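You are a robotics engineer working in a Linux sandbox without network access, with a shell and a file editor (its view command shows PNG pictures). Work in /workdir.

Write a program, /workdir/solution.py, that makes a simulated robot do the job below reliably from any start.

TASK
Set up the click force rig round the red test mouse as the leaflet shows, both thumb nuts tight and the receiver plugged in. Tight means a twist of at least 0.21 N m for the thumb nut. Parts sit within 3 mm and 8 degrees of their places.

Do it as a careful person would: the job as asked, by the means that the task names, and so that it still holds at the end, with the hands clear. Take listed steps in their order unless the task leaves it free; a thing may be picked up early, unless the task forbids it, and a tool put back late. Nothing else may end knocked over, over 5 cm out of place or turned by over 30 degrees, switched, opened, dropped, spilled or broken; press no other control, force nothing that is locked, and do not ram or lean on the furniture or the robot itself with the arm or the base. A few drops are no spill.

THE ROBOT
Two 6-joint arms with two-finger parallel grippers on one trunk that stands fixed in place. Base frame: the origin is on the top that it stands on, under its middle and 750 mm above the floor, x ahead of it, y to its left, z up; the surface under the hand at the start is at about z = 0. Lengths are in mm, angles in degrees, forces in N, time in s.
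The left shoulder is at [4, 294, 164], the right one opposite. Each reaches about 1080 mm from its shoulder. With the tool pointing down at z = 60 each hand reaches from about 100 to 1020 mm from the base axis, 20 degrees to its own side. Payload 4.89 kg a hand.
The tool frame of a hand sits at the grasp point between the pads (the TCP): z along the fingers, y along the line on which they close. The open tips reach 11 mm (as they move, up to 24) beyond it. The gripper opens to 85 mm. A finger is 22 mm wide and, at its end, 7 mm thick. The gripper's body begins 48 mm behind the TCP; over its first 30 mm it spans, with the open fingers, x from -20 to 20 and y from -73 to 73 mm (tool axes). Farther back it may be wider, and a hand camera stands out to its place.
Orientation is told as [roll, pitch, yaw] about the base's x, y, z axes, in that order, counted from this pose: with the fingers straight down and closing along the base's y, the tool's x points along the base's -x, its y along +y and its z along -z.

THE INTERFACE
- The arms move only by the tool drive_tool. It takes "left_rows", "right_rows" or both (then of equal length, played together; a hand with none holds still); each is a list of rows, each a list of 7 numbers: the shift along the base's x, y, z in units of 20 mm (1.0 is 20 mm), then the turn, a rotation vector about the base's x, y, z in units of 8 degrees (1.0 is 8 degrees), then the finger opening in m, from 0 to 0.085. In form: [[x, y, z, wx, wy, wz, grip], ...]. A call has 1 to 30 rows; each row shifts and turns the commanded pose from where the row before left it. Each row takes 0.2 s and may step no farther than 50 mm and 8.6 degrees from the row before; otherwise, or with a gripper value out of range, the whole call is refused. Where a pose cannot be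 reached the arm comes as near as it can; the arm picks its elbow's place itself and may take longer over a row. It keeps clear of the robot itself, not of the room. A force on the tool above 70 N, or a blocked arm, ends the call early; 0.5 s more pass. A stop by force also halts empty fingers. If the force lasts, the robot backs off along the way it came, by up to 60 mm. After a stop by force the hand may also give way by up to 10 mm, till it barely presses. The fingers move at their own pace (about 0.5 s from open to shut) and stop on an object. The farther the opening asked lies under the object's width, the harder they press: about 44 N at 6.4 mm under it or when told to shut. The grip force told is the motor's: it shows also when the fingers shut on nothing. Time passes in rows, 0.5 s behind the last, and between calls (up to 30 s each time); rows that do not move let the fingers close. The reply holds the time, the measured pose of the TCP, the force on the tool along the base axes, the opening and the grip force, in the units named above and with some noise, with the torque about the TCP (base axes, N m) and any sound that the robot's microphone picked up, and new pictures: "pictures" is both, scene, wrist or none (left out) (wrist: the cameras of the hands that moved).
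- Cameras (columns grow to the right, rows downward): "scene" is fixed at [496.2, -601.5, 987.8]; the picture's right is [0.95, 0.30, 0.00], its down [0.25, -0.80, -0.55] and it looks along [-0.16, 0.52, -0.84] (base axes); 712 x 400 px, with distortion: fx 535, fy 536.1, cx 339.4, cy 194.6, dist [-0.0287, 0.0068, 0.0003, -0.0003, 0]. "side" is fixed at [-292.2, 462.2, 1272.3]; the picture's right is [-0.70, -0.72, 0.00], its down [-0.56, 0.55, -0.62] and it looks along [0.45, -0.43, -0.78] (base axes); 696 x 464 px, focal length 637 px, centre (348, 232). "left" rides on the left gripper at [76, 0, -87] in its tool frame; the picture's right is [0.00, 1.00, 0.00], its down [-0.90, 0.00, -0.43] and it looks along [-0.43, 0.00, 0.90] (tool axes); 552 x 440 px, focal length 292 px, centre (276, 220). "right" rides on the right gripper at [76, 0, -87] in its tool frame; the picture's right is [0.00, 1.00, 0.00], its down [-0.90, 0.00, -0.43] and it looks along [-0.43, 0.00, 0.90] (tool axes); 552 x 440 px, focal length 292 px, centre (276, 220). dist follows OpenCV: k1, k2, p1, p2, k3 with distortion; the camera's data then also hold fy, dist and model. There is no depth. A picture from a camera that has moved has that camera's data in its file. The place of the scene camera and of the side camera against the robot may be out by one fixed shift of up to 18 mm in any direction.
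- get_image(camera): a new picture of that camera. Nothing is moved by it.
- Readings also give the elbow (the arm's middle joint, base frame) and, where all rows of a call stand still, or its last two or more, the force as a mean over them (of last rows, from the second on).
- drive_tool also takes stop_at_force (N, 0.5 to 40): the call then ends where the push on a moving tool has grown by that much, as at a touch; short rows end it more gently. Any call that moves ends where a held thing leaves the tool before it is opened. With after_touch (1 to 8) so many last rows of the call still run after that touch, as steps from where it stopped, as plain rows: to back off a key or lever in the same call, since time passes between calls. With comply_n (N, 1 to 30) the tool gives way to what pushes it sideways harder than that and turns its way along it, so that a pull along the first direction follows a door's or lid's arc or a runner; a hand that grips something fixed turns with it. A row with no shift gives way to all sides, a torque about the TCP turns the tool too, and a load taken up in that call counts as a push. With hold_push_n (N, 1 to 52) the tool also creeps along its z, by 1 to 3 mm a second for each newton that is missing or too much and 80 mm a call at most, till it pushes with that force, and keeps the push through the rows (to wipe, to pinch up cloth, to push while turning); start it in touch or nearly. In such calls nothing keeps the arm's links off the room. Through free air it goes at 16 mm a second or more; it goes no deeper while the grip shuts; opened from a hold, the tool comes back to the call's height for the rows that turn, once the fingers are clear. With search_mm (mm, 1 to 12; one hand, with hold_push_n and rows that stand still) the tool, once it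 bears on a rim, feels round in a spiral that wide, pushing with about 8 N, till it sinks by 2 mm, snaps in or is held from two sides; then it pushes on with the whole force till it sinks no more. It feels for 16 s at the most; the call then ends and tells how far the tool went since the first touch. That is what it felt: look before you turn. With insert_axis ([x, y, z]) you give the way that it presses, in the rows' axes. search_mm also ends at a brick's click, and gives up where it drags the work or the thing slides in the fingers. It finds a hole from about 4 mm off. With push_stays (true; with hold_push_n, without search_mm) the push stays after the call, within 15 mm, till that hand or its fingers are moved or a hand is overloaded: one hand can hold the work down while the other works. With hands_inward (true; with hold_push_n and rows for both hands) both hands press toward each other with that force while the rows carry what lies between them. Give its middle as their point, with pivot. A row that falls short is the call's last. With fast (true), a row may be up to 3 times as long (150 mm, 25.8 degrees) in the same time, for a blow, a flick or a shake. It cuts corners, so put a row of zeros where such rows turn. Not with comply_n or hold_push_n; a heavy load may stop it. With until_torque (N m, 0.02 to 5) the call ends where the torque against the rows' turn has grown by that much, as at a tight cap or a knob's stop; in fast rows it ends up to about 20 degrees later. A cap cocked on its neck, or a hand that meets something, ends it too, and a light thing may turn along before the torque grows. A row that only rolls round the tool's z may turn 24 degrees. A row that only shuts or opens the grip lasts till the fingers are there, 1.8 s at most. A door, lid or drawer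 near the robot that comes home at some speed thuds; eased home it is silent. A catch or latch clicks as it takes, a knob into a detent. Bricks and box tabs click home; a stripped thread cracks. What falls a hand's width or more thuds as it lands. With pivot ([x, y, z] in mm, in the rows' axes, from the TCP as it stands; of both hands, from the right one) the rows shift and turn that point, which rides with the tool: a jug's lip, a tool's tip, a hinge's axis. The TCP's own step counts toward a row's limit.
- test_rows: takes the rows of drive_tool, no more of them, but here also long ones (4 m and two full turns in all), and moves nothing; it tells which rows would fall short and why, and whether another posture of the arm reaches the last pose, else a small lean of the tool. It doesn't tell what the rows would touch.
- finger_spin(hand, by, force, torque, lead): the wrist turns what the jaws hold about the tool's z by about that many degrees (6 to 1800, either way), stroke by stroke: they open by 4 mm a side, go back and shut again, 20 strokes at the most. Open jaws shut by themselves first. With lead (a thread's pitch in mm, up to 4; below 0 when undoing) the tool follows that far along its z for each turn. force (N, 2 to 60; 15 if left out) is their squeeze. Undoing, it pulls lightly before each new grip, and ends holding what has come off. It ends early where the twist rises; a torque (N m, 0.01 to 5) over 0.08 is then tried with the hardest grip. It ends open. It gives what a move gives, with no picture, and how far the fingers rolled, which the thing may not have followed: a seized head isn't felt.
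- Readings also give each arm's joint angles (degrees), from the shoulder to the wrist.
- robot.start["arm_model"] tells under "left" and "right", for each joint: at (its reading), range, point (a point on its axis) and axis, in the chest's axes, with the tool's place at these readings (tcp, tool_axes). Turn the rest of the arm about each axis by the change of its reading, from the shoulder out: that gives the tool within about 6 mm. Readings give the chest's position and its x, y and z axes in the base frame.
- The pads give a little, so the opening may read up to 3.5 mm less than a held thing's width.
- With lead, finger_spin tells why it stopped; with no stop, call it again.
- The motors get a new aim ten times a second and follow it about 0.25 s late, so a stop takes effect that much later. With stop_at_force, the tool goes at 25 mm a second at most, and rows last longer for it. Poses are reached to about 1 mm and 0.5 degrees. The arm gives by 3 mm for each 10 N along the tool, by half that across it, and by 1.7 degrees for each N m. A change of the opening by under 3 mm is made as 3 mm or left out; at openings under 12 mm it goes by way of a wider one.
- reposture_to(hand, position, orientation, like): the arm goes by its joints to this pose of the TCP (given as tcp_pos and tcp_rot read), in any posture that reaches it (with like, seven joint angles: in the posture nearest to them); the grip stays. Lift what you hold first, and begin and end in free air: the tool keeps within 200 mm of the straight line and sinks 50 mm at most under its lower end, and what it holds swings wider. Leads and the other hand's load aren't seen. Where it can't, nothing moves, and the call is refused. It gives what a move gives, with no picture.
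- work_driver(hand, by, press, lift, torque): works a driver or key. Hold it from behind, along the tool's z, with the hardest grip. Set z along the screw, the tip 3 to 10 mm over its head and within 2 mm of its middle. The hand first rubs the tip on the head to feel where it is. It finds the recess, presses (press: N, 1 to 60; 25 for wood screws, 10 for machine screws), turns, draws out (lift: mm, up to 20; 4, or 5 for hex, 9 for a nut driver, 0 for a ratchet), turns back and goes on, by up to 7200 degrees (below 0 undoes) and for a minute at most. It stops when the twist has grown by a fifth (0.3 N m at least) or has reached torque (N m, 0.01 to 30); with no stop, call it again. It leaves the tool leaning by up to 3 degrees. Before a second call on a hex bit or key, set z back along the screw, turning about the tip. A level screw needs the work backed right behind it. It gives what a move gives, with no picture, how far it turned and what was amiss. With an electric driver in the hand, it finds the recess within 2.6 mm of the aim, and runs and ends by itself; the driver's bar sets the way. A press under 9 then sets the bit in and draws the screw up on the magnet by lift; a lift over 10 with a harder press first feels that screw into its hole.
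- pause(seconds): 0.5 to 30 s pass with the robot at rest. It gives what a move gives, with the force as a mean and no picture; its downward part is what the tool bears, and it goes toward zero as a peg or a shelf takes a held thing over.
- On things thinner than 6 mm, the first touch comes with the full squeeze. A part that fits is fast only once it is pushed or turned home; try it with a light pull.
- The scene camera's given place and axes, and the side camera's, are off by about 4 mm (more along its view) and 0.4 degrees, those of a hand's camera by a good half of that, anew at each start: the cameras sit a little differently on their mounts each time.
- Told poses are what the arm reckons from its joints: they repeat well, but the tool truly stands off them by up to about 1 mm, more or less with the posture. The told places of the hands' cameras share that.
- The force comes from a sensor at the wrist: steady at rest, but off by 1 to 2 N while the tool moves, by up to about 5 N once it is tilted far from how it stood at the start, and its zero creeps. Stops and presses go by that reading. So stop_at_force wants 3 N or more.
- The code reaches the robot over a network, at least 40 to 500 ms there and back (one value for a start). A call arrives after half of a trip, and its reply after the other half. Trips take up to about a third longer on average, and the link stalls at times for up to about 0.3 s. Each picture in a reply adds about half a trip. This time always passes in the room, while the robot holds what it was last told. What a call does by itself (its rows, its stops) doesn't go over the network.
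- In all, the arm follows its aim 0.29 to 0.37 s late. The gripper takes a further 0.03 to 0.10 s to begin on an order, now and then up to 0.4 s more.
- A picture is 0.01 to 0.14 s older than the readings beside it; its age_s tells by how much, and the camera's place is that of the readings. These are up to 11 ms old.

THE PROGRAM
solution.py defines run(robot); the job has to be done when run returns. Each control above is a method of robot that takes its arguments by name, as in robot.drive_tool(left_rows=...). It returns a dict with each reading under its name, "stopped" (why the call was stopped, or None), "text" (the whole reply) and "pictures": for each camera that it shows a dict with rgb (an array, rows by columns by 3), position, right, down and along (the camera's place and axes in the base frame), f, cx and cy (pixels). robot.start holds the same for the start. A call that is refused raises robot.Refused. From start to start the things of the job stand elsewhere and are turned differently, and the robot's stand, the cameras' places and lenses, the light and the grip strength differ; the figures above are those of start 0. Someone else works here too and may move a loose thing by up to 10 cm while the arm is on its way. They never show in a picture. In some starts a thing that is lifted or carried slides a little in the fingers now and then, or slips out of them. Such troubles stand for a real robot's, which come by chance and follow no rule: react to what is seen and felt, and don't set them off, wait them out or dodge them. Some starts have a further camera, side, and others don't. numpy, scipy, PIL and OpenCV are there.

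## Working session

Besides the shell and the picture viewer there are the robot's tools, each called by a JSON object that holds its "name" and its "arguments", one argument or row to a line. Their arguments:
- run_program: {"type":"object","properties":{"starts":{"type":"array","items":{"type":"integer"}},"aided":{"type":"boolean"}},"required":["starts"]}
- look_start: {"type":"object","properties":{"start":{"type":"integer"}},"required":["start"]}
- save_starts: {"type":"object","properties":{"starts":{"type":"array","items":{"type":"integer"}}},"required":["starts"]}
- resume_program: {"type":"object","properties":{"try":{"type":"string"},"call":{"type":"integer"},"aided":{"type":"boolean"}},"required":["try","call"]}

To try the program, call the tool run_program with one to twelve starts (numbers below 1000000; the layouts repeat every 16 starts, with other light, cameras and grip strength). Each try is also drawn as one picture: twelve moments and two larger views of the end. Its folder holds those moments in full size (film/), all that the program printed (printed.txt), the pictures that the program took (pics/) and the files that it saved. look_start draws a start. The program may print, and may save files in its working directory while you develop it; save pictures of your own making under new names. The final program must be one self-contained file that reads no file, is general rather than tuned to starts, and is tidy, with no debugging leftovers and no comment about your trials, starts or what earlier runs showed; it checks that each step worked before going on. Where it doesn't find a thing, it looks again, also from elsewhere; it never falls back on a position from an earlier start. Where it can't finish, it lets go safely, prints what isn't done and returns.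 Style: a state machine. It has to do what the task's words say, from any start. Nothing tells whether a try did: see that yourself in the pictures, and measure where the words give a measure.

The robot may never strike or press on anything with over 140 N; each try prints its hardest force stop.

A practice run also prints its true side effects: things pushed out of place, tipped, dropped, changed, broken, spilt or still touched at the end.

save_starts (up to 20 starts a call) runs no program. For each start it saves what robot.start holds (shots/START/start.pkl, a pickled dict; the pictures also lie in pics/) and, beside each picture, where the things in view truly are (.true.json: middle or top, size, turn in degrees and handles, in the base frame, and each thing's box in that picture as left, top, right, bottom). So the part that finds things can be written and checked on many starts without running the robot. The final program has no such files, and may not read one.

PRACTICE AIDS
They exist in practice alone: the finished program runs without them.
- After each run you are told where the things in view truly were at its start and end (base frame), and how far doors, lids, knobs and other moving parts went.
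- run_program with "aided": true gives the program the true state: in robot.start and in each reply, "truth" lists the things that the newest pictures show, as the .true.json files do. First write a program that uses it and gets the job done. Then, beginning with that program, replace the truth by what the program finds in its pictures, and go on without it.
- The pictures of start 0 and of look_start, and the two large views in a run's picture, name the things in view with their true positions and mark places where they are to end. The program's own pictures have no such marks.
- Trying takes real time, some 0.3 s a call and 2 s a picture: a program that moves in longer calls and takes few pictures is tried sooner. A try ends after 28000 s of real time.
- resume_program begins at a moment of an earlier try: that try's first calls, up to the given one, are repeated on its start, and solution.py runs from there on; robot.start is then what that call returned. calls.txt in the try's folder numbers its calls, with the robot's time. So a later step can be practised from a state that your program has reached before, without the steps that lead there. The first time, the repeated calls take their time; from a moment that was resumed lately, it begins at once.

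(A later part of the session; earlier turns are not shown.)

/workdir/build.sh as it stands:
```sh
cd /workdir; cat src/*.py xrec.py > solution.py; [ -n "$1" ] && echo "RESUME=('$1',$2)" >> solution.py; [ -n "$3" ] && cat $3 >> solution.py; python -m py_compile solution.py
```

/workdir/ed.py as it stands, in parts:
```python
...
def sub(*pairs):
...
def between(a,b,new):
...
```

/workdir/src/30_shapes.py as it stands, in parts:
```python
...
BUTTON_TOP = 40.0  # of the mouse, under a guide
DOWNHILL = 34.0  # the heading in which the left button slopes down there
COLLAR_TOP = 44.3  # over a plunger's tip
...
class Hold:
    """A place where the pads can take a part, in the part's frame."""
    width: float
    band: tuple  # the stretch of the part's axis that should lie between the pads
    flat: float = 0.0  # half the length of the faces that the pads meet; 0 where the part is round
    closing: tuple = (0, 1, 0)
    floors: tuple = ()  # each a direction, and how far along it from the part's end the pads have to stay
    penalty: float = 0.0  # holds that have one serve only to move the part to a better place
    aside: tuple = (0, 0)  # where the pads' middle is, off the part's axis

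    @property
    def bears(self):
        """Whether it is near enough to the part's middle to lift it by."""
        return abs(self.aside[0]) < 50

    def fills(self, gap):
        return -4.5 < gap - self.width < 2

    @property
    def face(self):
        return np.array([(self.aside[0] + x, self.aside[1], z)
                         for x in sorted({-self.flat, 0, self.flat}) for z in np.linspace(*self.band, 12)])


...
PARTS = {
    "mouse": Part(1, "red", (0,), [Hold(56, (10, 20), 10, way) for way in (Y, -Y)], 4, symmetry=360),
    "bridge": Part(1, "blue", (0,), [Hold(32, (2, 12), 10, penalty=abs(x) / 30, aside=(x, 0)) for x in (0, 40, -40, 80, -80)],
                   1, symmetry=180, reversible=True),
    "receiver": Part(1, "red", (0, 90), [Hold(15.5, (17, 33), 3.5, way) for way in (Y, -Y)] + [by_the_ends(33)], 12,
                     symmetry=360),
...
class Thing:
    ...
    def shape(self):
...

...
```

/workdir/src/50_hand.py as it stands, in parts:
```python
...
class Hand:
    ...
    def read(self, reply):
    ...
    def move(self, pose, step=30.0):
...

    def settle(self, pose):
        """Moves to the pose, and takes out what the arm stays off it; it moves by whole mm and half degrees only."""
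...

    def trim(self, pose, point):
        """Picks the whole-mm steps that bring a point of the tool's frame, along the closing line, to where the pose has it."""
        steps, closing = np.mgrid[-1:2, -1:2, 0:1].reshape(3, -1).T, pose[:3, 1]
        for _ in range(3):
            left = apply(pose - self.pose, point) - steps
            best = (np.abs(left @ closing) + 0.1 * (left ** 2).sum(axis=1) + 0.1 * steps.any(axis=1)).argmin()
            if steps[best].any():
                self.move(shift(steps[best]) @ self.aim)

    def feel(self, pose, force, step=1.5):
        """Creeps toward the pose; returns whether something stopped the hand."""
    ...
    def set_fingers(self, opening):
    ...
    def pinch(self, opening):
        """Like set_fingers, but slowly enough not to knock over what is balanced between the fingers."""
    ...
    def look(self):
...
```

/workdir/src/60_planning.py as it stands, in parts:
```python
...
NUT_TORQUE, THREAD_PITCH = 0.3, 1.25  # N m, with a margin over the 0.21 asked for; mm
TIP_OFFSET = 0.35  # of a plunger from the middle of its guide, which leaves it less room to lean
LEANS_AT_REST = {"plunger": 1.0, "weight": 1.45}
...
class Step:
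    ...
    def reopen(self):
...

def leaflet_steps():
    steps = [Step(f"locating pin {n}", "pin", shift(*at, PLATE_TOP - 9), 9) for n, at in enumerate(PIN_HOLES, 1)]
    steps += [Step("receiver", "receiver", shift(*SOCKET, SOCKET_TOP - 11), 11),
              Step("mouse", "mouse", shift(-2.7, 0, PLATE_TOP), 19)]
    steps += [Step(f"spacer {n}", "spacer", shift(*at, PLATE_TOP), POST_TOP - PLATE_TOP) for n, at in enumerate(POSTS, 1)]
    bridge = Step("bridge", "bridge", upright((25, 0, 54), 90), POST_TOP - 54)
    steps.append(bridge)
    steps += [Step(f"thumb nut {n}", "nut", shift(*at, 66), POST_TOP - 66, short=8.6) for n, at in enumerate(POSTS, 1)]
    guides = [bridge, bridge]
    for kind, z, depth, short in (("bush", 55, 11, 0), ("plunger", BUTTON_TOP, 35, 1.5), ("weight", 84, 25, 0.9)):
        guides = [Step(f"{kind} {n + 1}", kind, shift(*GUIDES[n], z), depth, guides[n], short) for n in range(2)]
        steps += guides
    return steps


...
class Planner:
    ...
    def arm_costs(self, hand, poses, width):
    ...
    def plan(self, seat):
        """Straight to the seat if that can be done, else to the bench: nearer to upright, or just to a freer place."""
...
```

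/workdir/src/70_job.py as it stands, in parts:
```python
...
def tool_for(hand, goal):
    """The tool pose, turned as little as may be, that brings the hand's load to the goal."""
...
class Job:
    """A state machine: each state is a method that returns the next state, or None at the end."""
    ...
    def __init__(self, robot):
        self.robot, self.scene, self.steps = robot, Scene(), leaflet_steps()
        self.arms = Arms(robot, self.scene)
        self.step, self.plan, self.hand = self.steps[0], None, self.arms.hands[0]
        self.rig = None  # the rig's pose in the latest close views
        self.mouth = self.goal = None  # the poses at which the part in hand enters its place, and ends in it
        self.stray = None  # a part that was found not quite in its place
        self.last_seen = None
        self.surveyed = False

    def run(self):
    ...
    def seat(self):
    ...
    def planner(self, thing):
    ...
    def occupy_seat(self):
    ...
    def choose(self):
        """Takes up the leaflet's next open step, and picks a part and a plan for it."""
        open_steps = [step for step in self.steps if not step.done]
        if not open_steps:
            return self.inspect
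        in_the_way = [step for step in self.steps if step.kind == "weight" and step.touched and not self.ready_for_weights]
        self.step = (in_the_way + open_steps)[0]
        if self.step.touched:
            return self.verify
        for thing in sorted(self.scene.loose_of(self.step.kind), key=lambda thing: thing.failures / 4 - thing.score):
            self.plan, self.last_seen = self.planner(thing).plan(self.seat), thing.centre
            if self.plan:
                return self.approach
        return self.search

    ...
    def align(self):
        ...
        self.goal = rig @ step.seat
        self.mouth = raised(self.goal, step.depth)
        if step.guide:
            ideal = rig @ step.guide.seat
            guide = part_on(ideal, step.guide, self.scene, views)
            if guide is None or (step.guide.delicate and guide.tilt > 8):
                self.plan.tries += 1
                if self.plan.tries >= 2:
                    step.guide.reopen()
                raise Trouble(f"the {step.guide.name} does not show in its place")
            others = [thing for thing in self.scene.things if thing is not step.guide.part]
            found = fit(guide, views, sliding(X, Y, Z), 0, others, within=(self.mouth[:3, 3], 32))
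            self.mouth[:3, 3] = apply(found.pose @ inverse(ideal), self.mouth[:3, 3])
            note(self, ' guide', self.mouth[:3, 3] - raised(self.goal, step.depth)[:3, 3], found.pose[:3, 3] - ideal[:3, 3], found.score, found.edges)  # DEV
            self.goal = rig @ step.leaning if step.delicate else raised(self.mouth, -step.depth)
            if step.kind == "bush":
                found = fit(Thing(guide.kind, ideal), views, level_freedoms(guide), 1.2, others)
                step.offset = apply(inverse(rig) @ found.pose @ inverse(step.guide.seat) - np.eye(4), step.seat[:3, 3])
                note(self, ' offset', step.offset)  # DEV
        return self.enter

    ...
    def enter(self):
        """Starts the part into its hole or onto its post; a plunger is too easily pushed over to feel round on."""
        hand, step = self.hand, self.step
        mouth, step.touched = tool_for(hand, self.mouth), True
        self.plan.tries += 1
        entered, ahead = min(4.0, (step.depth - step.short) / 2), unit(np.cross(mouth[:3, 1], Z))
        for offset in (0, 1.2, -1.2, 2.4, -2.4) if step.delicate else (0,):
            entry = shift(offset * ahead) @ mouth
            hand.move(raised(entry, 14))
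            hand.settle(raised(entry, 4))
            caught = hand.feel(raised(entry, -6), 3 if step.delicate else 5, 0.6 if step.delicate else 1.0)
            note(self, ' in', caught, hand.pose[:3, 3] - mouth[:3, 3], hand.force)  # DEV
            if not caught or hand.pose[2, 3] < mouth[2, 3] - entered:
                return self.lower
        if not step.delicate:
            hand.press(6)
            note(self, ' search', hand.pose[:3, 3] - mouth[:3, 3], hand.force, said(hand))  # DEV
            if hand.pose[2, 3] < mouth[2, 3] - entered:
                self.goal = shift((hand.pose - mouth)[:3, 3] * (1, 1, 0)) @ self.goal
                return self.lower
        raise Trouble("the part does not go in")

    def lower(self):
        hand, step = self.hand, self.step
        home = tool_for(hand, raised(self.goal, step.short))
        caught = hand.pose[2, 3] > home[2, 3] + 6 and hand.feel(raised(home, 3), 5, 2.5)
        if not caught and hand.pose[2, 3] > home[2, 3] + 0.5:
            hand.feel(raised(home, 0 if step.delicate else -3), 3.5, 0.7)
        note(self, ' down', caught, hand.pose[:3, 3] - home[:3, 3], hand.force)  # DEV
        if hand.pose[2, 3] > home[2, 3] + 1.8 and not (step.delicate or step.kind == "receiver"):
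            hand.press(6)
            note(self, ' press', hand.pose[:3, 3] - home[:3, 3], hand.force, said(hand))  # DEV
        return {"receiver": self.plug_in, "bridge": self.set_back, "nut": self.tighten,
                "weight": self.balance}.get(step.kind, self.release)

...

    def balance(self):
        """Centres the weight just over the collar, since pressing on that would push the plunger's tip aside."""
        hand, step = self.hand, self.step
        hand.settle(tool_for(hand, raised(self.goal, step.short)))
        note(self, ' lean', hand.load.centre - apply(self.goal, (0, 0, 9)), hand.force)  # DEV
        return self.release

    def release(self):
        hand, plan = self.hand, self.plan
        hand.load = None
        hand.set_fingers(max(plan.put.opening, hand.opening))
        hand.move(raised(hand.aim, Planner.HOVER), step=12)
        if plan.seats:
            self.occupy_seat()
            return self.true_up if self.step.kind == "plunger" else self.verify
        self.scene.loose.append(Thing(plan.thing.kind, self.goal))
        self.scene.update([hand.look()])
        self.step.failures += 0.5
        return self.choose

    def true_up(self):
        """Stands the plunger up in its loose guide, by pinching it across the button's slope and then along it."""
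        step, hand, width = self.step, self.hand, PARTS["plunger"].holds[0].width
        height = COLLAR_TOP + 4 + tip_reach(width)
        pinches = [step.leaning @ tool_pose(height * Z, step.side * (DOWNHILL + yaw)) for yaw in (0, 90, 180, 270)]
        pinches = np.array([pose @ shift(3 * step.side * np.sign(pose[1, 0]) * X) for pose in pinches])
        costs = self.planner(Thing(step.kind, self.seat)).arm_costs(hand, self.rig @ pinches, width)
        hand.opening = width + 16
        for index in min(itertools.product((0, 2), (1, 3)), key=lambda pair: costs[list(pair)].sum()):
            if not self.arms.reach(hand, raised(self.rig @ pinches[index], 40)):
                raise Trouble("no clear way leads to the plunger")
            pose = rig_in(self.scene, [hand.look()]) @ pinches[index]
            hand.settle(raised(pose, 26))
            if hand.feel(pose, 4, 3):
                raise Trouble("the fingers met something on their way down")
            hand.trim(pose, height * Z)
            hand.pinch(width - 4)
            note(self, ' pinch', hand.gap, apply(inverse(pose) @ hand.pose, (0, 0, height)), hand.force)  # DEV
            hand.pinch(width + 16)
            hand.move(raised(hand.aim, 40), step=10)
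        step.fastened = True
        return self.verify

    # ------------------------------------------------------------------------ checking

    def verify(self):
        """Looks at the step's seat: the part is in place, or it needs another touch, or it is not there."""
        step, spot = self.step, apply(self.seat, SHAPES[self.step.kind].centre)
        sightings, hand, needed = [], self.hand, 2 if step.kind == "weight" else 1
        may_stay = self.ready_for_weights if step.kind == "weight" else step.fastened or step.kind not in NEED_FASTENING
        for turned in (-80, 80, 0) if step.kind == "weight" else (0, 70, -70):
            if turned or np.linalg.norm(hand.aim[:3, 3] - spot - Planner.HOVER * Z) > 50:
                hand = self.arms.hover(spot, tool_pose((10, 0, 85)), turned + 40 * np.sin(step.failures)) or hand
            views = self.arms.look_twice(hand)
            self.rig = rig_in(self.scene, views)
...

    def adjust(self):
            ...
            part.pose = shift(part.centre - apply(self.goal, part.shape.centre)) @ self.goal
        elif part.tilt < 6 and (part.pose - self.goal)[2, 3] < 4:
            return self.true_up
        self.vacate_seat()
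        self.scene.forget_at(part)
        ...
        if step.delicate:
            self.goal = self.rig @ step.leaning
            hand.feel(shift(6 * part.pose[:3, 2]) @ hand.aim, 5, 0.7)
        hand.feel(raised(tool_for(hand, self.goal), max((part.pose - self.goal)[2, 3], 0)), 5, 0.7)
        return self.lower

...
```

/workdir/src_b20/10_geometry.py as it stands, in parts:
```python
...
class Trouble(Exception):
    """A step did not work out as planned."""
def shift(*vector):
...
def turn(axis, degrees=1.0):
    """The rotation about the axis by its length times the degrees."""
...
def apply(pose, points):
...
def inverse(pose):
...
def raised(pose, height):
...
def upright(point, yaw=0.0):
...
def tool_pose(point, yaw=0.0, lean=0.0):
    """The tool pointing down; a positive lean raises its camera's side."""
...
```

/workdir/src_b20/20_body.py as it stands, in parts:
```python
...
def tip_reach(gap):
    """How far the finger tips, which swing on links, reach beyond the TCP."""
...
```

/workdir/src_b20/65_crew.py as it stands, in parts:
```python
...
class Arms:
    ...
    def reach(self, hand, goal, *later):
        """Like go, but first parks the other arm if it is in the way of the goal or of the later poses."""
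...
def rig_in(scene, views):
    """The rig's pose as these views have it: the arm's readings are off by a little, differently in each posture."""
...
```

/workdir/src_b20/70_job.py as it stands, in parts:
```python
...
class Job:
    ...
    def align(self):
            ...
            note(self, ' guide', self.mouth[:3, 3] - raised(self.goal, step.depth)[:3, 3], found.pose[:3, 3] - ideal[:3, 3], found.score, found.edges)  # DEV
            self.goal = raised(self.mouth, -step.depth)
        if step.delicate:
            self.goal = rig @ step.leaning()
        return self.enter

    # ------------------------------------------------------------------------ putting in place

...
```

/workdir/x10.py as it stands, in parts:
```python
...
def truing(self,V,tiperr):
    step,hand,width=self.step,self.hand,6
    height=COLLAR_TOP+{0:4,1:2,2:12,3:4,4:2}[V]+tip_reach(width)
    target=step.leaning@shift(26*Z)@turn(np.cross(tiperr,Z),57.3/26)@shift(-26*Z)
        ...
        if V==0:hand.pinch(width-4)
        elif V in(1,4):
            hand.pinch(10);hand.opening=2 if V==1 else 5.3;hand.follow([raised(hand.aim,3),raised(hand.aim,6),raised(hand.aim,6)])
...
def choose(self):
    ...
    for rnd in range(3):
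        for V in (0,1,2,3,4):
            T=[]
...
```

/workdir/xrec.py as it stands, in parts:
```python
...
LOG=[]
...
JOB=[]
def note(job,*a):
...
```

```bash
cd /workdir && export OMP_NUM_THREADS=1 && python w12.py 023_start20
```

```text
V0 |   2  -2 6.1 32 74 |  -1   2 6.1 33 74 |   0   0 6.1 14 74 |  -3   0 6.1 33 74 || m  -6   5 e   6   6 b   1  11 e   5   0 b  -3   3
V1 |   0   1 6.1 33 80 |   0  -6 6.1 33 77 |   2   5 6.1 15 80 |   0   2 6.1 33 80 || m  -4   9 e   3   6 b   0   9 e  -6  -7 b  -8  -1
V2 |   0   1 6.1  0 75 |   0   0 6.1  0 74 |   0   0 6.1  1 75 |   0   1 6.1  0 75 || m  -5   8 e   6  -1 b   2   4 e  -2   2 b  -3   2
V3 |   1  -3 6.1  3 75 |   0  -1 6.1  0 74 |   0   0 6.1  3 75 |   0  -1 6.1  2 75 || m  -4   5 e   3   8 b  -5  14 e  -4  -4 b  -7  -1
V4 |   0   0 6.1  0 78 |   1   0 6.1  0 74 |   0   1 6.1  2 78 |  -1   1 6.1  0 74 || m  -5   8 e   5   6 b  -4  14 e  -4  -2 b  -5   2
V0 |   0   0 6.1 32 74 | -11 -15 6.1 33 74 |   3   9 6.1 33 75 |   0   1 6.1 33 74 || m -13   5 e   6   2 b   0   8 e  -4  -6 b  -6  -2
V1 |   0   0 6.1 32 80 |   0   0 6.1 33 80 |   0   0 6.1 32 81 |  -3   7 6.1 15 80 || m -15   8 e  -9  10 b  -2  11 e  -9 -16 b  -5  -2
V2 |   0   0 6.1  0 74 |   0   0 6.3  0 74 |   0   0 6.1  0 74 |   0  -1 6.1  1 75 || m -16  11 e  -7   6 b  -3   5 e  -1  -9 b  -4  -1
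V3 |   0  -1 6.1  1 75 |  -1   2 6.1  2 75 |   0   1 6.1  0 74 |   0   4 6.1  0 74 || m -18  10 e  -3   4 b  -7   3 e   2  -9 b  -3   0
V4 |   1   1 6.1  2 76 |   0  -1 6.1  0 79 |   1   0 6.1  3 80 |   0   0 6.1  3 76 || m -17   9 e   1   2 b  -2   9 e  -5  -9 b  -6  -2
V0 |   0  -5 6.1 14 74 |  -1  -2 6.1 33 74 |   0   1 6.1 14 74 |  -2  -1 6.1 33 74 || m -20   6 e   4   2 b   0   8 e  -4  -7 b  -6  -2
V1 |   0   0 6.1 32 81 |  -3   5 6.1 32 80 |   0   1 6.1 33 80 |  -2   4 6.1 33 80 || m -25   4 e   3   5 b  -1   7 e  -7  -8 b  -5  -1
V2 |   0   0 6.1  0 74 |   0   1 6.1  0 74 |   0   0 6.1  0 74 |   0  -1 6.1  0 74 || m -26   4 e   8   8 b   1   7 e -13  -2 b  -7  -3
V3 |   1  -2 6.1  0 74 |   0  -2 6.1  0 74 |   0   0 6.1  0 74 |   1  -2 6.3  0 74 || m -25   6 e   3  15 b  -2  13 e  -2  -2 b  -2  -2
V4 |   0   0 6.1  1 79 |   0   1 6.1  0 74 |   0   0 6.1  4 76 |   0  -1 6.1  4 78 || m -25   2 e   6   5 b   2   7 e  -2  -3 b  -4   0
```

```bash
cd /workdir && python - <<'EOF'
s=open('x10.py').read()
s=s.replace("{0:4,1:2,2:12,3:4,4:2}[V]","3").replace("for V in (0,1,2,3,4)","for V in (5,6,7)")
s=s.replace("        elif V in(1,4):","""        elif V>4:
            hand.pinch(10);R={5:[(4,10),(0,2),(0,2)],6:[(3,4.8),(0,4.8),(0,4.8)],7:[(2,10),(2,4.8),(0,4.8),(0,4.8)]}[V]
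            hand.read(self.robot.drive_tool(**{hand.side+'_rows':[[0,0,z/20,0,0,0,g/1000] for z,g in R]}));hand.opening=R[-1][1];hand.aim=raised(hand.aim,sum(z for z,g in R))
        elif V in(1,4):""")
open('x10.py','w').write(s)
EOF
sh build.sh 019_start20 453 x10.py
```

```text
(no output)
```

{"name": "resume_program", "arguments": {
  "try": "019_start20",
  "call": 453,
  "aided": true
}}

```text
start 20: the program ran to its end; ended at 1675 s after 473 calls; force stops 0; side effects: none; picture: runs/024_start20/film.png
truly, at the start (base frame, mm): locating pin middle [152.0, -21.0, 14.0], turned 67.0 degrees; locating pin middle [480.0, 52.0, 14.0], turned -12.0 degrees; locating pin middle [381.0, 160.0, 14.0], turned 86.0 degrees; locating pin middle [472.0, -115.0, 14.0], turned -132.0 degrees; red test mouse middle [564.0, 242.0, 16.0], turned 88.0 degrees; guide bridge middle [472.0, -268.0, 6.0], turned 91.0 degrees; spacer middle [147.0, 275.0, 20.0], turned 139.0 degrees; guide bush middle [169.0, 66.0, 10.0], turned -162.0 degrees; plunger middle [437.0, 122.0, 8.0], turned -80.0 degrees; ring weight middle [575.0, -382.0, 9.0], turned -80.0 degrees; spacer middle [402.0, 200.0, 20.0], turned 118.0 degrees; guide bush middle [207.0, -85.0, 10.0], turned 180.0 degrees; plunger middle [337.0, 326.0, 8.0], turned 100.0 degrees; ring weight middle [357.0, -402.0, 9.0], turned 141.0 degrees; red receiver middle [340.0, -246.0, 26.0], turned -65.0 degrees; thumb nut middle [202.0, -139.0, 8.0], turned 77.0 degrees
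truly, at the end (base frame, mm): locating pin middle [312.0, -52.0, 19.0], turned 71.0 degrees; locating pin middle [401.0, -106.0, 19.0], turned 86.0 degrees; locating pin middle [312.0, -108.0, 19.0], turned -140.0 degrees; red test mouse middle [357.0, -80.0, 30.0], turned -88.0 degrees; guide bridge middle [384.0, -80.0, 60.0], turned 90.0 degrees; spacer middle [385.0, -158.0, 34.0], turned 139.0 degrees; guide bush middle [385.0, -65.0, 65.0], turned -149.0 degrees; plunger middle [386.0, -65.0, 74.0], turned 61.0 degrees; ring weight middle [575.0, -382.0, 9.0], turned -80.0 degrees; spacer middle [385.0, -2.0, 34.0], turned 114.0 degrees; guide bush middle [385.0, -95.0, 65.0], turned 132.0 degrees; plunger middle [385.0, -95.0, 74.0], turned 137.0 degrees; ring weight middle [357.0, -402.0, 9.0], turned 141.0 degrees; red receiver middle [322.0, -158.0, 38.0], turned -90.0 degrees; thumb nut middle [385.0, -2.0, 73.0], turned 52.0 degrees; thumb nut middle [385.0, -158.0, 73.0], turned -160.0 degrees
Not done: weight 1, weight 2
473 calls real 494 cpu 7
```

```bash
cd /workdir && export OMP_NUM_THREADS=1 && python w12.py 024_start20
```

```text
V5 |  -9 -12 6.1 15 77 |   0   1 6.1 32 77 |   0   1 6.1 15 76 |   1   2 6.1 33 75 || m  -4   6 e   5   2 b  -1  11 e   5  -2 b  -2   1
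V6 |   0   0 6.1  6 77 |   0   3 6.1  4 77 |  -3   0 6.1  5 77 |   0  -1 6.1  6 78 || m  -8   3 e  -3  -3 b  -4  13 e -10  -1 b  -6   0
V7 |   0   0 6.1  4 77 |  -1  -3 6.1  4 75 |   0   0 6.1  3 78 |   0   1 6.1  4 75 || m  -8   5 e   9   4 b   1   8 e  -2   0 b  -3   1
V5 |   2  -8 6.1 14 76 |   1   4 6.1 33 75 |   2   7 6.1 14 77 |  -1   0 6.1 32 76 || m  -5   3 e   6  19 b  -6  14 e   2  -1 b  -6   2
V6 |   0   0 6.1  5 75 |  -3   0 6.1 33 74 |   0   0 6.1  6 77 |  -5   8 6.1  3 77 || m -12  10 e  -2  15 b  -3  12 e  -2  -5 b  -5   0
V7 |   0   0 6.1  6 74 |   7  -9 6.1 33 76 |   1   4 6.1  5 78 |  -4   2 6.1  6 74 || m  -7  11 e  -1  16 b  -4  12 e  -3  -7 b  -4   0
V5 |   1  -5 6.1 33 75 |   1   1 6.1 33 76 |   2   6 6.1 33 77 |   0   0 6.1 33 77 || m  -5   9 e   8   6 b  -2   7 e  -2  -6 b  -6  -2
V6 |  -1  -1 6.1  4 77 |   0   1 6.1  5 77 |   0  -1 6.1 33 75 |   0   3 6.1  5 77 || m  -6   9 e   4   0 b  -2   8 e  -3  -3 b  -4  -1
V7 |   0   0 6.1  3 77 |   0  -4 6.1  4 75 |   0   2 6.1 33 76 |   0  -1 6.1  4 77 || m  -7   8 e   4  -1 b  -2   5 e   1  -5 b  -4   0
```

```bash
cd /workdir && cat > e1.py <<'EOF'
from ed import *
sub("DOWNHILL = 34.0","DOWNHILL = 56.0")
between('TIP_OFFSET = 0.35','NEED_FASTENING','''# How far downhill of its guide a plunger's tip stands, and by how many degrees the plunger leans that way.
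AS_SET_IN, AS_TRUED, AS_WEIGHTED = (-1.1, 4.0), (0.55, 0.9), (0.55, 1.2)
''')
between('''    @property
    def leaning(self):''','def leaflet_steps','''    def leaning(self, tip_offset, degrees):
        """The seat of a plunger or its weight; they are top-heavy, and slide off the button unless they lean downhill."""
        bush, height = self.guide if self.kind == "plunger" else self.guide.guide, self.seat[2, 3] - BUTTON_TOP
        downhill = apply(turn(Z, self.side * DOWNHILL), X)
        tip = shift(bush.offset + tip_offset * downhill - height * Z) @ self.seat
        return tip @ turn(np.cross(Z, downhill), degrees) @ shift(height * Z)


''')
between('    def true_up(self):','    # ------------------------------------------------------------------------ checking','''    def true_up(self):
        """Stands the plungers up in their loose guides, by pinching each across the button's slope and then along it."""
        hand, width = self.hand, PARTS["plunger"].holds[0].width
        height, hand.opening = COLLAR_TOP + 4 + tip_reach(width), width + 16
        for step in self.steps_of("plunger"):
            pinches = [step.leaning(*AS_TRUED) @ tool_pose(height * Z, step.side * (DOWNHILL + yaw)) for yaw in range(0, 360, 90)]
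            pinches = np.array([pose @ shift(3 * step.side * np.sign(pose[1, 0]) * X) for pose in pinches])
            costs = self.planner(step.part).arm_costs(hand, self.rig @ pinches, width)
            for index in min(itertools.product((0, 2), (1, 3)), key=lambda pair: costs[list(pair)].sum()):
                if not self.arms.reach(hand, raised(self.rig @ pinches[index], 40)):
                    self.hand = hand.other
                    raise Trouble("no clear way leads to the plunger")
                pose = rig_in(self.scene, [hand.look()]) @ pinches[index]
                hand.settle(raised(pose, 26))
                if hand.feel(hand.snapped(pose), 4, 3):
                    self.reopen_plungers()
                    raise Trouble("the fingers met something on their way down")
                hand.trim(pose, height * Z)
                hand.pinch(width - 4)
                note(self, ' pinch', hand.gap, apply(inverse(pose) @ hand.pose, (0, 0, height)), hand.force)  # DEV
                hand.pinch(width + 16)
                hand.move(raised(hand.aim, 40), step=10)
        self.trued = True
        return self.choose

''')
between('    def balance(self):','    def release(self)','')
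sub('''        self.surveyed = False
''','''        self.surveyed = self.trued = False
''',
'''    @property
    def ready_for_weights(self):
        return all(step.done for step in self.steps if step.kind == "plunger")
''','''    def steps_of(self, kind):
        return [step for step in self.steps if step.kind == kind]

    def reopen_plungers(self):
        """Both stand on the loose mouse, so that neither can be touched without upsetting the other."""
        self.trued = False
        for step in self.steps_of("plunger"):
            step.reopen()
''',
'''[step for step in self.steps if step.kind == "weight" and step.touched and not self.ready_for_weights]''','''[step for step in self.steps_of("weight") if step.touched and not self.trued]''',
'''            return self.verify
        for thing in sorted(''','''            return self.verify
        if self.step.kind == "weight" and not self.trued:
            return self.true_up
        for thing in sorted(''',
'''                    step.guide.reopen()
                raise''','''                    step.guide.reopen()
                    self.reopen_plungers()
                raise''',
'''            self.goal = rig @ step.leaning if step.delicate else raised(self.mouth, -step.depth)
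            if step.kind == "bush":''','''            self.goal = raised(self.mouth, -step.depth)
            if step.kind == "plunger":
                self.goal = rig @ step.leaning(*AS_SET_IN)
            elif step.kind == "weight":
                self.goal = raised(rig @ step.leaning(*AS_WEIGHTED), (found.pose - ideal)[2, 3])
            else:''',
'''        caught = hand.pose[2, 3] > home[2, 3] + 6 and hand.feel(raised(home, 3), 5, 2.5)
        if not caught and hand.pose[2, 3] > home[2, 3] + 0.5:
            hand.feel(raised(home, 0 if step.delicate else -3), 3.5, 0.7)
''','''        caught = hand.pose[2, 3] > home[2, 3] + 6 and hand.feel(hand.snapped(raised(home, 3)), 5, 2.5)
        if not caught and hand.pose[2, 3] > home[2, 3] + 0.5:
            hand.feel(hand.snapped(raised(home, 0 if step.delicate else -3)), 3.5, 0.7)
''',
'''"nut": self.tighten,
                "weight": self.balance}''','''"nut": self.tighten}''',
'''            self.occupy_seat()
            return self.true_up if self.step.kind == "plunger" else self.verify''','''            self.occupy_seat()
            self.step.fastened |= self.step.kind == "plunger"
            return self.verify''',
"self.ready_for_weights if","self.trued if",
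'''        elif part.tilt < 6 and (part.pose - self.goal)[2, 3] < 4:
            return self.true_up
''','',
"self.rig @ step.leaning\n","self.rig @ step.leaning(*AS_SET_IN)\n",
'''        hand.feel(raised(tool_for(hand, self.goal), max((part.pose - self.goal)[2, 3], 0)), 5, 0.7)''','''        hand.feel(raised(tool_for(hand, self.goal), max((part.pose - self.goal)[2, 3], 0)), 5, 0.7)''',
'''        step.guide.reopen()
        hand.move''','''        self.reopen_plungers()
        hand.move''',
"caught = hand.feel(raised(entry, -6),","caught = hand.feel(hand.snapped(raised(entry, -6)),",
'''    def trim(self, pose, point):''','''    def snapped(self, pose):
        """The aim, whole mm from the present one, that brings the tool nearest to the pose."""
        return shift((self.aim - pose)[:3, 3] + np.round((pose - self.pose)[:3, 3])) @ pose

    def trim(self, pose, point):''')
EOF
python e1.py; cat > x7.py <<'EOF'
def tr(job):
    P=np.round(job.scene.fittings['plate'].pose[:3,3]/10)*10;T={}
    for e in [x[2] for x in LOG if x[0]=='get_image'][-3:]:
        for t in e['truth']:
            if 'mouse' in t['name']:T['m']='%d %d/%d'%(*(np.array(t['centre'])-P)[:2],t['yaw'])
            if t['centre'][2]>62 and 'nut' not in t['name']:
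                own=(t['centre'][1]-P[1])*job.step.seat[1,3]>0;k=t['name'].split()[-1][0]
                if own or k=='w':T[k if own else 'W']='%d %d/%d'%(*(np.array(t['centre'])-P)[:2],t['tilt'])
    return ' '.join(k+':'+T[k] for k in 'bwWm' if k in T)
def peek(job,tag):
    h=job.hand;P=job.scene.fittings['plate'].pose;h.set_fingers(85);idx=[]
    for az in (-28,28):
        if job.arms.reach(h,P@upright((25,0,0),az)@tool_pose((-75,0,90),0,-20)):h.look();idx.append(job.robot.n)
    note(0,' PEEK',tag,*idx)
verify0,inspect0,true0,release0=Job.verify,Job.inspect,Job.true_up,Job.release;RNG=np.random.default_rng();sits0=sits;LAST={};CY=[0];REL=['']
def sits(part,seat):
    if part.kind=='weight':LAST[int(seat[1,3]<JOB[0].scene.fittings['plate'].pose[1,3])+1]=(part.centre-apply(seat,part.shape.centre)).round(1)
    return sits0(part,seat)
def release(self):
    if self.step.kind=='weight' and self.plan.seats:REL[0]=(self.hand.load.centre-apply(self.rig@self.step.seat,(0,0,9))).round(1)
    return release0(self)
def verify(self):
    st=self.step;LAST.clear();fresh=self.trued;nxt=verify0(self)
    if st.kind=='weight' and LAST and fresh:note(0,' RES',st.name[-1],REL[0],LAST[int(st.name[-1])],'ok' if st.done else 'BAD',tr(self))
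    return nxt
def true_up(self):
    global AS_TRUED,AS_WEIGHTED
    t=RNG.choice([.35,.7]);AS_TRUED=(t,.9);AS_WEIGHTED=(t,1.5 if t<.5 else 1.0);s=RNG.choice([1.2,2.0]);CY[0]+=1
    for st in self.steps[-2:]:st.short=s
    nxt=true0(self);peek(self,'%.2f,%.1f,%s'%(t,s,','.join('%.2f'%x for st in self.steps[11:13] for x in st.offset[:2])));return nxt
def inspect(self):
    LAST.clear();nxt=inspect0(self);note(0,' RES inspect',nxt.__name__,*[LAST[k] for k in sorted(LAST)])
    if nxt!=self.finish or CY[0]>=3:return nxt
    for s in self.steps:s.failures=0
    self.reopen_plungers();return self.choose
Job.verify,Job.inspect,Job.true_up,Job.release=verify,inspect,true_up,release;Job.PATIENCE=9
EOF
sh build.sh "" "" x7.py
```

```text
(no output)
```

```bash
cd /workdir && cat > e1.py <<'EOF'
from ed import *
sub("max((part.pose - self.goal)[2, 3], 0)), 5, 0.7)","max((part.pose - self.goal)[2, 3], 5 * step.delicate)), 5, 0.7)")
EOF
python e1.py; sh build.sh "" "" x7.py
```

```text
(no output)
```

{"name": "run_program", "arguments": {
  "starts": [16,17,19,21,24,26,28,29],
  "aided": true
}}

```text
start 16: the program ran to its end; ended at 1954 s after 1018 calls; force stops 0; side effects: none; picture: runs/025_start16/film.png
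truly, at the start (base frame, mm): locating pin middle [357.0, 187.0, 14.0], turned -51.0 degrees; locating pin middle [359.0, 269.0, 14.0], turned 97.0 degrees; locating pin middle [231.0, -179.0, 14.0], turned -77.0 degrees; red test mouse middle [416.0, 35.0, 16.0], turned -90.0 degrees; guide bridge middle [409.0, -414.0, 6.0], turned -148.0 degrees; spacer middle [108.0, 45.0, 20.0], turned 165.0 degrees; guide bush middle [342.0, 316.0, 10.0], turned -45.0 degrees; plunger middle [135.0, -60.0, 8.0], turned 147.0 degrees; ring weight middle [170.0, -155.0, 9.0], turned 152.0 degrees; spacer middle [202.0, 45.0, 20.0], turned 65.0 degrees; guide bush middle [233.0, -100.0, 10.0], turned -131.0 degrees; plunger middle [360.0, -282.0, 8.0], turned 119.0 degrees; ring weight middle [283.0, -317.0, 9.0], turned -82.0 degrees; red receiver middle [260.0, -238.0, 26.0], turned -89.0 degrees; thumb nut middle [244.0, -46.0, 8.0], turned 11.0 degrees; thumb nut middle [176.0, -224.0, 8.0], turned -106.0 degrees
truly, at the end (base frame, mm): locating pin middle [313.0, -102.0, 19.0], turned -51.0 degrees; locating pin middle [401.0, -157.0, 19.0], turned 52.0 degrees; locating pin middle [313.0, -158.0, 19.0], turned -137.0 degrees; red test mouse middle [356.0, -130.0, 30.0], turned -90.0 degrees; guide bridge middle [385.0, -130.0, 60.0], turned -90.0 degrees; spacer middle [385.0, -208.0, 34.0], turned 159.0 degrees; guide bush middle [385.0, -145.0, 65.0], turned -123.0 degrees; plunger middle [386.0, -146.0, 74.0], turned 141.0 degrees; ring weight middle [386.0, -113.0, 93.0], turned 143.0 degrees; spacer middle [385.0, -52.0, 34.0], turned 66.0 degrees; guide bush middle [385.0, -115.0, 65.0], turned -113.0 degrees; plunger middle [386.0, -114.0, 74.0], turned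 34.0 degrees; ring weight middle [386.0, -146.0, 93.0], turned -124.0 degrees; red receiver middle [322.0, -208.0, 38.0], turned -90.0 degrees; thumb nut middle [385.0, -52.0, 73.0], turned -18.0 degrees; thumb nut middle [385.0, -208.0, 73.0], turned -129.0 degrees
weight 1: the part has slid in the fingers
The rig is set up.
1018 calls real 1695 cpu 108

start 17: the program ran to its end; ended at 1811 s after 927 calls; force stops 0; side effects: none; picture: runs/025_start17/film.png
truly, at the start (base frame, mm): locating pin middle [542.0, 189.0, 14.0], turned 64.0 degrees; locating pin middle [487.0, 369.0, 14.0], turned 83.0 degrees; locating pin middle [348.0, 163.0, 14.0], turned -44.0 degrees; locating pin middle [481.0, 8.0, 14.0], turned -85.0 degrees; red test mouse middle [401.0, 69.0, 16.0], turned -68.0 degrees; guide bridge middle [167.0, -419.0, 6.0], turned -70.0 degrees; spacer middle [599.0, 223.0, 20.0], turned 47.0 degrees; guide bush middle [323.0, 331.0, 10.0], turned 91.0 degrees; plunger middle [191.0, 231.0, 8.0], turned -74.0 degrees; ring weight middle [285.0, -414.0, 9.0], turned -106.0 degrees; spacer middle [289.0, 285.0, 20.0], turned -98.0 degrees; guide bush middle [227.0, -22.0, 10.0], turned 123.0 degrees; plunger middle [157.0, -41.0, 8.0], turned -177.0 degrees; ring weight middle [185.0, -221.0, 9.0], turned -4.0 degrees; red receiver middle [292.0, -229.0, 26.0], turned -72.0 degrees; thumb nut middle [386.0, -314.0, 8.0], turned 83.0 degrees
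truly, at the end (base frame, mm): locating pin middle [312.0, -52.0, 19.0], turned -71.0 degrees; locating pin middle [312.0, -108.0, 19.0], turned 53.0 degrees; locating pin middle [402.0, -53.0, 19.0], turned -59.0 degrees; locating pin middle [402.0, -106.0, 19.0], turned -130.0 degrees; red test mouse middle [357.0, -81.0, 30.0], turned -90.0 degrees; guide bridge middle [384.0, -80.0, 60.0], turned -90.0 degrees; guide bush middle [385.0, -95.0, 65.0], turned 49.0 degrees; plunger middle [385.0, -95.0, 75.0], turned -141.0 degrees; ring weight middle [385.0, -63.0, 92.0], turned -114.0 degrees; spacer middle [385.0, -158.0, 34.0], turned -99.0 degrees; guide bush middle [385.0, -64.0, 65.0], turned 112.0 degrees; plunger middle [385.0, -64.0, 74.0], turned 107.0 degrees; ring weight middle [385.0, -96.0, 93.0], turned -7.0 degrees; red receiver middle [322.0, -158.0, 38.0], turned -89.0 degrees; thumb nut middle [385.0, -158.0, 73.0], turned 60.0 degrees; thumb nut middle [385.0, -2.0, 73.0], turned -149.0 degrees
plunger 2: the part has slid in the fingers
weight 1: the fingers did not close on the part
The rig is set up.
927 calls real 1530 cpu 94

start 19: the program ran to its end; ended at 1548 s after 589 calls; force stops 0; side effects: none; picture: runs/025_start19/film.png
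truly, at the start (base frame, mm): locating pin middle [441.0, 106.0, 14.0], turned -110.0 degrees; locating pin middle [423.0, 313.0, 14.0], turned 7.0 degrees; locating pin middle [141.0, 76.0, 14.0], turned -21.0 degrees; locating pin middle [131.0, 214.0, 14.0], turned 89.0 degrees; red test mouse middle [363.0, 68.0, 16.0], turned 82.0 degrees; guide bridge middle [424.0, -275.0, 6.0], turned -79.0 degrees; spacer middle [145.0, 167.0, 20.0], turned -1.0 degrees; guide bush middle [158.0, 249.0, 10.0], turned 37.0 degrees; plunger middle [70.0, 151.0, 8.0], turned 32.0 degrees; ring weight middle [255.0, -424.0, 9.0], turned 77.0 degrees; spacer middle [378.0, 158.0, 20.0], turned -152.0 degrees; guide bush middle [268.0, 337.0, 10.0], turned 81.0 degrees; plunger middle [167.0, -146.0, 8.0], turned -53.0 degrees; ring weight middle [362.0, -314.0, 9.0], turned -75.0 degrees; red receiver middle [278.0, -293.0, 26.0], turned -73.0 degrees; thumb nut middle [507.0, -312.0, 8.0], turned 109.0 degrees
truly, at the end (base frame, mm): locating pin middle [351.0, -52.0, 19.0], turned -125.0 degrees; locating pin middle [352.0, -107.0, 19.0], turned -46.0 degrees; locating pin middle [262.0, -107.0, 19.0], turned -21.0 degrees; locating pin middle [262.0, -52.0, 19.0], turned 89.0 degrees; red test mouse middle [358.0, -74.0, 40.0], turned -70.0 degrees; guide bridge middle [424.0, -275.0, 6.0], turned -79.0 degrees; spacer middle [145.0, 167.0, 20.0], turned -1.0 degrees; guide bush middle [158.0, 249.0, 10.0], turned 37.0 degrees; plunger middle [70.0, 151.0, 8.0], turned 32.0 degrees; ring weight middle [255.0, -424.0, 9.0], turned 77.0 degrees; spacer middle [378.0, 158.0, 20.0], turned -152.0 degrees; guide bush middle [268.0, 337.0, 10.0], turned 81.0 degrees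; plunger middle [167.0, -146.0, 8.0], turned -53.0 degrees; ring weight middle [362.0, -314.0, 9.0], turned -75.0 degrees; red receiver middle [272.0, -158.0, 37.0], turned -90.0 degrees; thumb nut middle [507.0, -312.0, 8.0], turned 109.0 degrees
mouse: the left arm stopped on its way: stopped in row 7 (left hand): the held thing left the tool; the commanded pose is now the measured one
mouse: the left arm stopped on its way: stopped in row 26 (left hand): the held thing left the tool; the commanded pose is now the measured one
Not done: mouse, spacer 1, spacer 2, bridge, thumb nut 1, thumb nut 2, bush 1, bush 2, plunger 1, plunger 2, weight 1, weight 2
589 calls real 1056 cpu 142

start 21: the program ran to its end; ended at 2799 s after 1487 calls; force stops 1, the hardest at 103 N; side effects: none; picture: runs/025_start21/film.png
truly, at the start (base frame, mm): locating pin middle [459.0, 211.0, 14.0], turned -10.0 degrees; locating pin middle [353.0, 72.0, 14.0], turned 105.0 degrees; locating pin middle [253.0, -25.0, 14.0], turned -175.0 degrees; locating pin middle [191.0, -2.0, 14.0], turned 80.0 degrees; red test mouse middle [425.0, 117.0, 16.0], turned -155.0 degrees; guide bridge middle [442.0, -374.0, 6.0], turned -146.0 degrees; spacer middle [399.0, 273.0, 20.0], turned 37.0 degrees; guide bush middle [400.0, 209.0, 10.0], turned -55.0 degrees; plunger middle [365.0, 346.0, 8.0], turned 49.0 degrees; ring weight middle [209.0, -367.0, 9.0], turned 138.0 degrees; spacer middle [112.0, 44.0, 20.0], turned 170.0 degrees; guide bush middle [205.0, 136.0, 10.0], turned -2.0 degrees; plunger middle [248.0, -137.0, 8.0], turned 55.0 degrees; ring weight middle [288.0, -311.0, 9.0], turned -147.0 degrees; red receiver middle [206.0, -219.0, 26.0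], turned -95.0 degrees; thumb nut middle [427.0, -261.0, 8.0], turned 117.0 degrees
truly, at the end (base frame, mm): locating pin middle [401.0, -54.0, 19.0], turned -24.0 degrees; locating pin middle [312.0, -108.0, 19.0], turned 47.0 degrees; locating pin middle [312.0, -52.0, 19.0], turned -175.0 degrees; locating pin middle [402.0, -106.0, 19.0], turned 50.0 degrees; red test mouse middle [356.0, -81.0, 30.0], turned -90.0 degrees; guide bridge middle [385.0, -80.0, 60.0], turned -90.0 degrees; spacer middle [385.0, -3.0, 34.0], turned 36.0 degrees; guide bush middle [385.0, -67.0, 66.0], turned -68.0 degrees; plunger middle [386.0, -96.0, 74.0], turned 139.0 degrees; ring weight middle [360.0, -280.0, 9.0], turned -172.0 degrees; spacer middle [385.0, -158.0, 34.0], turned 170.0 degrees; guide bush middle [385.0, -96.0, 65.0], turned 23.0 degrees; plunger middle [385.0, -68.0, 71.0], turned 51.0 degrees; ring weight middle [179.0, -79.0, 9.0], turned 33.0 degrees; red receiver middle [322.0, -158.0, 38.0], turned -90.0 degrees; thumb nut middle [385.0, -2.0, 73.0], turned 95.0 degrees
mouse: the left arm stopped on its way: stopped in row 13 (left hand): the force on the tool passed its limit at 103 N (the readings are from after the stop); the commanded pose is now the measured one
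Not done: plunger 1, plunger 2, weight 1, weight 2
1487 calls real 2344 cpu 126

start 24: the program ran to its end; ended at 2206 s after 1179 calls; force stops 0; side effects: none; picture: runs/025_start24/film.png
truly, at the start (base frame, mm): locating pin middle [173.0, 186.0, 14.0], turned 22.0 degrees; locating pin middle [371.0, 408.0, 14.0], turned 55.0 degrees; locating pin middle [388.0, 262.0, 14.0], turned 6.0 degrees; locating pin middle [216.0, 384.0, 14.0], turned -83.0 degrees; red test mouse middle [506.0, 401.0, 16.0], turned 98.0 degrees; guide bridge middle [518.0, -213.0, 6.0], turned 143.0 degrees; spacer middle [438.0, 518.0, 20.0], turned 114.0 degrees; guide bush middle [202.0, 485.0, 10.0], turned -57.0 degrees; plunger middle [463.0, 249.0, 8.0], turned -66.0 degrees; ring weight middle [269.0, 69.0, 9.0], turned -71.0 degrees; spacer middle [232.0, 152.0, 20.0], turned -14.0 degrees; guide bush middle [225.0, 224.0, 10.0], turned -125.0 degrees; plunger middle [452.0, 124.0, 8.0], turned 2.0 degrees; ring weight middle [347.0, -69.0, 9.0], turned -16.0 degrees; red receiver middle [251.0, -93.0, 26.0], turned -91.0 degrees; thumb nut middle [128.0, -253.0, 8.0], turned -82.0 degrees
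truly, at the end (base frame, mm): locating pin middle [313.0, 92.0, 19.0], turned 22.0 degrees; locating pin middle [402.0, 146.0, 19.0], turned 40.0 degrees; locating pin middle [312.0, 148.0, 19.0], turned 5.0 degrees; locating pin middle [401.0, 93.0, 19.0], turned -68.0 degrees; red test mouse middle [357.0, 120.0, 30.0], turned -90.0 degrees; guide bridge middle [385.0, 120.0, 60.0], turned 90.0 degrees; spacer middle [385.0, 42.0, 34.0], turned 114.0 degrees; guide bush middle [385.0, 135.0, 65.0], turned -68.0 degrees; plunger middle [385.0, 104.0, 74.0], turned 155.0 degrees; ring weight middle [179.0, 19.0, 9.0], turned 6.0 degrees; spacer middle [384.0, 198.0, 34.0], turned -11.0 degrees; guide bush middle [385.0, 104.0, 65.0], turned -112.0 degrees; plunger middle [385.0, 136.0, 74.0], turned 97.0 degrees; ring weight middle [180.0, 121.0, 9.0], turned -113.0 degrees; red receiver middle [322.0, 42.0, 38.0], turned -90.0 degrees; thumb nut middle [385.0, 42.0, 73.0], turned -116.0 degrees
plunger 1: the part does not go in
Not done: plunger 1, plunger 2, weight 1, weight 2
1179 calls real 1805 cpu 119

start 26: the program ran to its end; ended at 1948 s after 1104 calls; force stops 0; side effects: none; picture: runs/025_start26/film.png
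truly, at the start (base frame, mm): locating pin middle [278.0, 329.0, 14.0], turned 101.0 degrees; locating pin middle [404.0, 111.0, 14.0], turned -102.0 degrees; locating pin middle [335.0, 352.0, 14.0], turned 99.0 degrees; locating pin middle [342.0, 106.0, 14.0], turned -165.0 degrees; red test mouse middle [160.0, -101.0, 16.0], turned 54.0 degrees; guide bridge middle [442.0, -371.0, 6.0], turned -77.0 degrees; spacer middle [444.0, 271.0, 20.0], turned -163.0 degrees; guide bush middle [171.0, 306.0, 10.0], turned 96.0 degrees; plunger middle [110.0, 138.0, 8.0], turned 3.0 degrees; ring weight middle [349.0, -323.0, 9.0], turned -161.0 degrees; spacer middle [206.0, 127.0, 20.0], turned 110.0 degrees; guide bush middle [229.0, -48.0, 10.0], turned -110.0 degrees; plunger middle [181.0, 20.0, 8.0], turned 25.0 degrees; ring weight middle [359.0, -433.0, 9.0], turned -112.0 degrees; red receiver middle [340.0, -250.0, 26.0], turned -68.0 degrees; thumb nut middle [595.0, -291.0, 8.0], turned -13.0 degrees
truly, at the end (base frame, mm): locating pin middle [401.0, -57.0, 19.0], turned 101.0 degrees; locating pin middle [312.0, -2.0, 19.0], turned -102.0 degrees; locating pin middle [401.0, -4.0, 19.0], turned 84.0 degrees; locating pin middle [312.0, -58.0, 19.0], turned -165.0 degrees; red test mouse middle [357.0, -30.0, 30.0], turned -90.0 degrees; guide bridge middle [385.0, -30.0, 60.0], turned 90.0 degrees; spacer middle [385.0, -108.0, 34.0], turned 97.0 degrees; guide bush middle [385.0, -15.0, 66.0], turned 68.0 degrees; plunger middle [386.0, -14.0, 74.0], turned 53.0 degrees; ring weight middle [180.0, -30.0, 9.0], turned -169.0 degrees; spacer middle [385.0, 48.0, 34.0], turned 113.0 degrees; guide bush middle [385.0, -46.0, 65.0], turned 112.0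 degrees; plunger middle [386.0, -46.0, 74.0], turned 161.0 degrees; ring weight middle [180.0, 70.0, 9.0], turned -24.0 degrees; red receiver middle [322.0, -108.0, 38.0], turned -90.0 degrees; thumb nut middle [385.0, -108.0, 73.0], turned -42.0 degrees
mouse: the part has slid in the fingers
spacer 1: the right arm stopped on its way: stopped in row 6 (right hand): the held thing left the tool; the commanded pose is now the measured one
weight 1: the right arm stopped on its way: stopped in row 1 (right hand): the held thing left the tool; the commanded pose is now the measured one
Not done: plunger 1, plunger 2, weight 1, weight 2
1104 calls real 1730 cpu 114

start 28: the program ran to its end; ended at 2204 s after 1182 calls; force stops 0; side effects: none; picture: runs/025_start28/film.png
truly, at the start (base frame, mm): locating pin middle [576.0, 298.0, 14.0], turned 124.0 degrees; locating pin middle [211.0, 174.0, 14.0], turned -99.0 degrees; locating pin middle [215.0, 56.0, 14.0], turned -77.0 degrees; locating pin middle [140.0, 258.0, 14.0], turned -60.0 degrees; red test mouse middle [416.0, 211.0, 16.0], turned -67.0 degrees; guide bridge middle [257.0, -280.0, 6.0], turned 132.0 degrees; spacer middle [517.0, 350.0, 20.0], turned 100.0 degrees; guide bush middle [468.0, 333.0, 10.0], turned -128.0 degrees; plunger middle [449.0, 156.0, 8.0], turned -133.0 degrees; ring weight middle [467.0, 19.0, 9.0], turned -96.0 degrees; spacer middle [393.0, 367.0, 20.0], turned -113.0 degrees; guide bush middle [209.0, 214.0, 10.0], turned 73.0 degrees; plunger middle [188.0, 377.0, 8.0], turned 70.0 degrees; ring weight middle [447.0, -140.0, 9.0], turned 113.0 degrees; red receiver middle [378.0, -118.0, 26.0], turned -91.0 degrees; thumb nut middle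 [380.0, -348.0, 8.0], turned -136.0 degrees
truly, at the end (base frame, mm): locating pin middle [402.0, -6.0, 19.0], turned 125.0 degrees; locating pin middle [402.0, 47.0, 19.0], turned -99.0 degrees; locating pin middle [312.0, 48.0, 19.0], turned -79.0 degrees; locating pin middle [313.0, -7.0, 19.0], turned -60.0 degrees; red test mouse middle [357.0, 22.0, 30.0], turned -90.0 degrees; guide bridge middle [385.0, 20.0, 60.0], turned 90.0 degrees; spacer middle [384.0, 98.0, 34.0], turned 102.0 degrees; guide bush middle [385.0, 35.0, 65.0], turned -112.0 degrees; plunger middle [386.0, 36.0, 74.0], turned -36.0 degrees; ring weight middle [180.0, 19.0, 9.0], turned -56.0 degrees; spacer middle [385.0, -58.0, 34.0], turned -113.0 degrees; guide bush middle [385.0, 5.0, 65.0], turned 133.0 degrees; plunger middle [385.0, 4.0, 74.0], turned 138.0 degrees; ring weight middle [180.0, 119.0, 9.0], turned 158.0 degrees; red receiver middle [322.0, -58.0, 38.0], turned -90.0 degrees; thumb nut middle [385.0, -58.0, 73.0], turned -159.0 degrees
Not done: plunger 1, plunger 2, weight 1, weight 2
1182 calls real 1895 cpu 114

start 29: the program ran to its end; ended at 2088 s after 1045 calls; force stops 0; side effects: none; picture: runs/025_start29/film.png
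truly, at the start (base frame, mm): locating pin middle [198.0, 246.0, 14.0], turned 31.0 degrees; locating pin middle [449.0, 288.0, 14.0], turned 82.0 degrees; locating pin middle [234.0, 131.0, 14.0], turned 170.0 degrees; locating pin middle [125.0, 225.0, 14.0], turned -32.0 degrees; red test mouse middle [448.0, 220.0, 16.0], turned 82.0 degrees; guide bridge middle [398.0, -158.0, 6.0], turned -4.0 degrees; spacer middle [58.0, 253.0, 20.0], turned -35.0 degrees; guide bush middle [198.0, -30.0, 10.0], turned 61.0 degrees; plunger middle [542.0, 317.0, 8.0], turned 109.0 degrees; ring weight middle [499.0, -285.0, 9.0], turned -56.0 degrees; spacer middle [451.0, 83.0, 20.0], turned 149.0 degrees; guide bush middle [440.0, 457.0, 10.0], turned -18.0 degrees; plunger middle [407.0, 392.0, 8.0], turned 76.0 degrees; ring weight middle [482.0, -41.0, 9.0], turned 134.0 degrees; red receiver middle [210.0, -122.0, 26.0], turned -68.0 degrees; thumb nut middle [504.0, -363.0, 8.0], turned 128.0 degrees
truly, at the end (base frame, mm): locating pin middle [401.0, -7.0, 19.0], turned 31.0 degrees; locating pin middle [312.0, 48.0, 19.0], turned 82.0 degrees; locating pin middle [312.0, -8.0, 19.0], turned 124.0 degrees; locating pin middle [402.0, 47.0, 19.0], turned -32.0 degrees; red test mouse middle [357.0, 21.0, 30.0], turned -90.0 degrees; guide bridge middle [384.0, 20.0, 60.0], turned 90.0 degrees; spacer middle [385.0, 97.0, 34.0], turned -35.0 degrees; guide bush middle [385.0, 35.0, 65.0], turned 67.0 degrees; plunger middle [385.0, 4.0, 74.0], turned -164.0 degrees; ring weight middle [386.0, 36.0, 93.0], turned 175.0 degrees; spacer middle [386.0, -58.0, 34.0], turned 149.0 degrees; guide bush middle [385.0, 5.0, 65.0], turned 180.0 degrees; plunger middle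 [386.0, 36.0, 74.0], turned 52.0 degrees; ring weight middle [385.0, 3.0, 93.0], turned 23.0 degrees; red receiver middle [322.0, -58.0, 38.0], turned -90.0 degrees; thumb nut middle [385.0, -58.0, 73.0], turned 106.0 degrees
bush 2: the fingers did not close on the part
plunger 1: the left arm stopped on its way: stopped in row 7 (left hand): the held thing left the tool; the commanded pose is now the measured one
weight 2: the right arm stopped on its way: stopped in row 7 (right hand): the held thing left the tool; the commanded pose is now the measured one
weight 2: the left arm stopped on its way: stopped in row 5 (left hand): the held thing left the tool; the commanded pose is now the measured one
weight 2: the part has slid in the fingers
The rig is set up.
1045 calls real 1718 cpu 103
```

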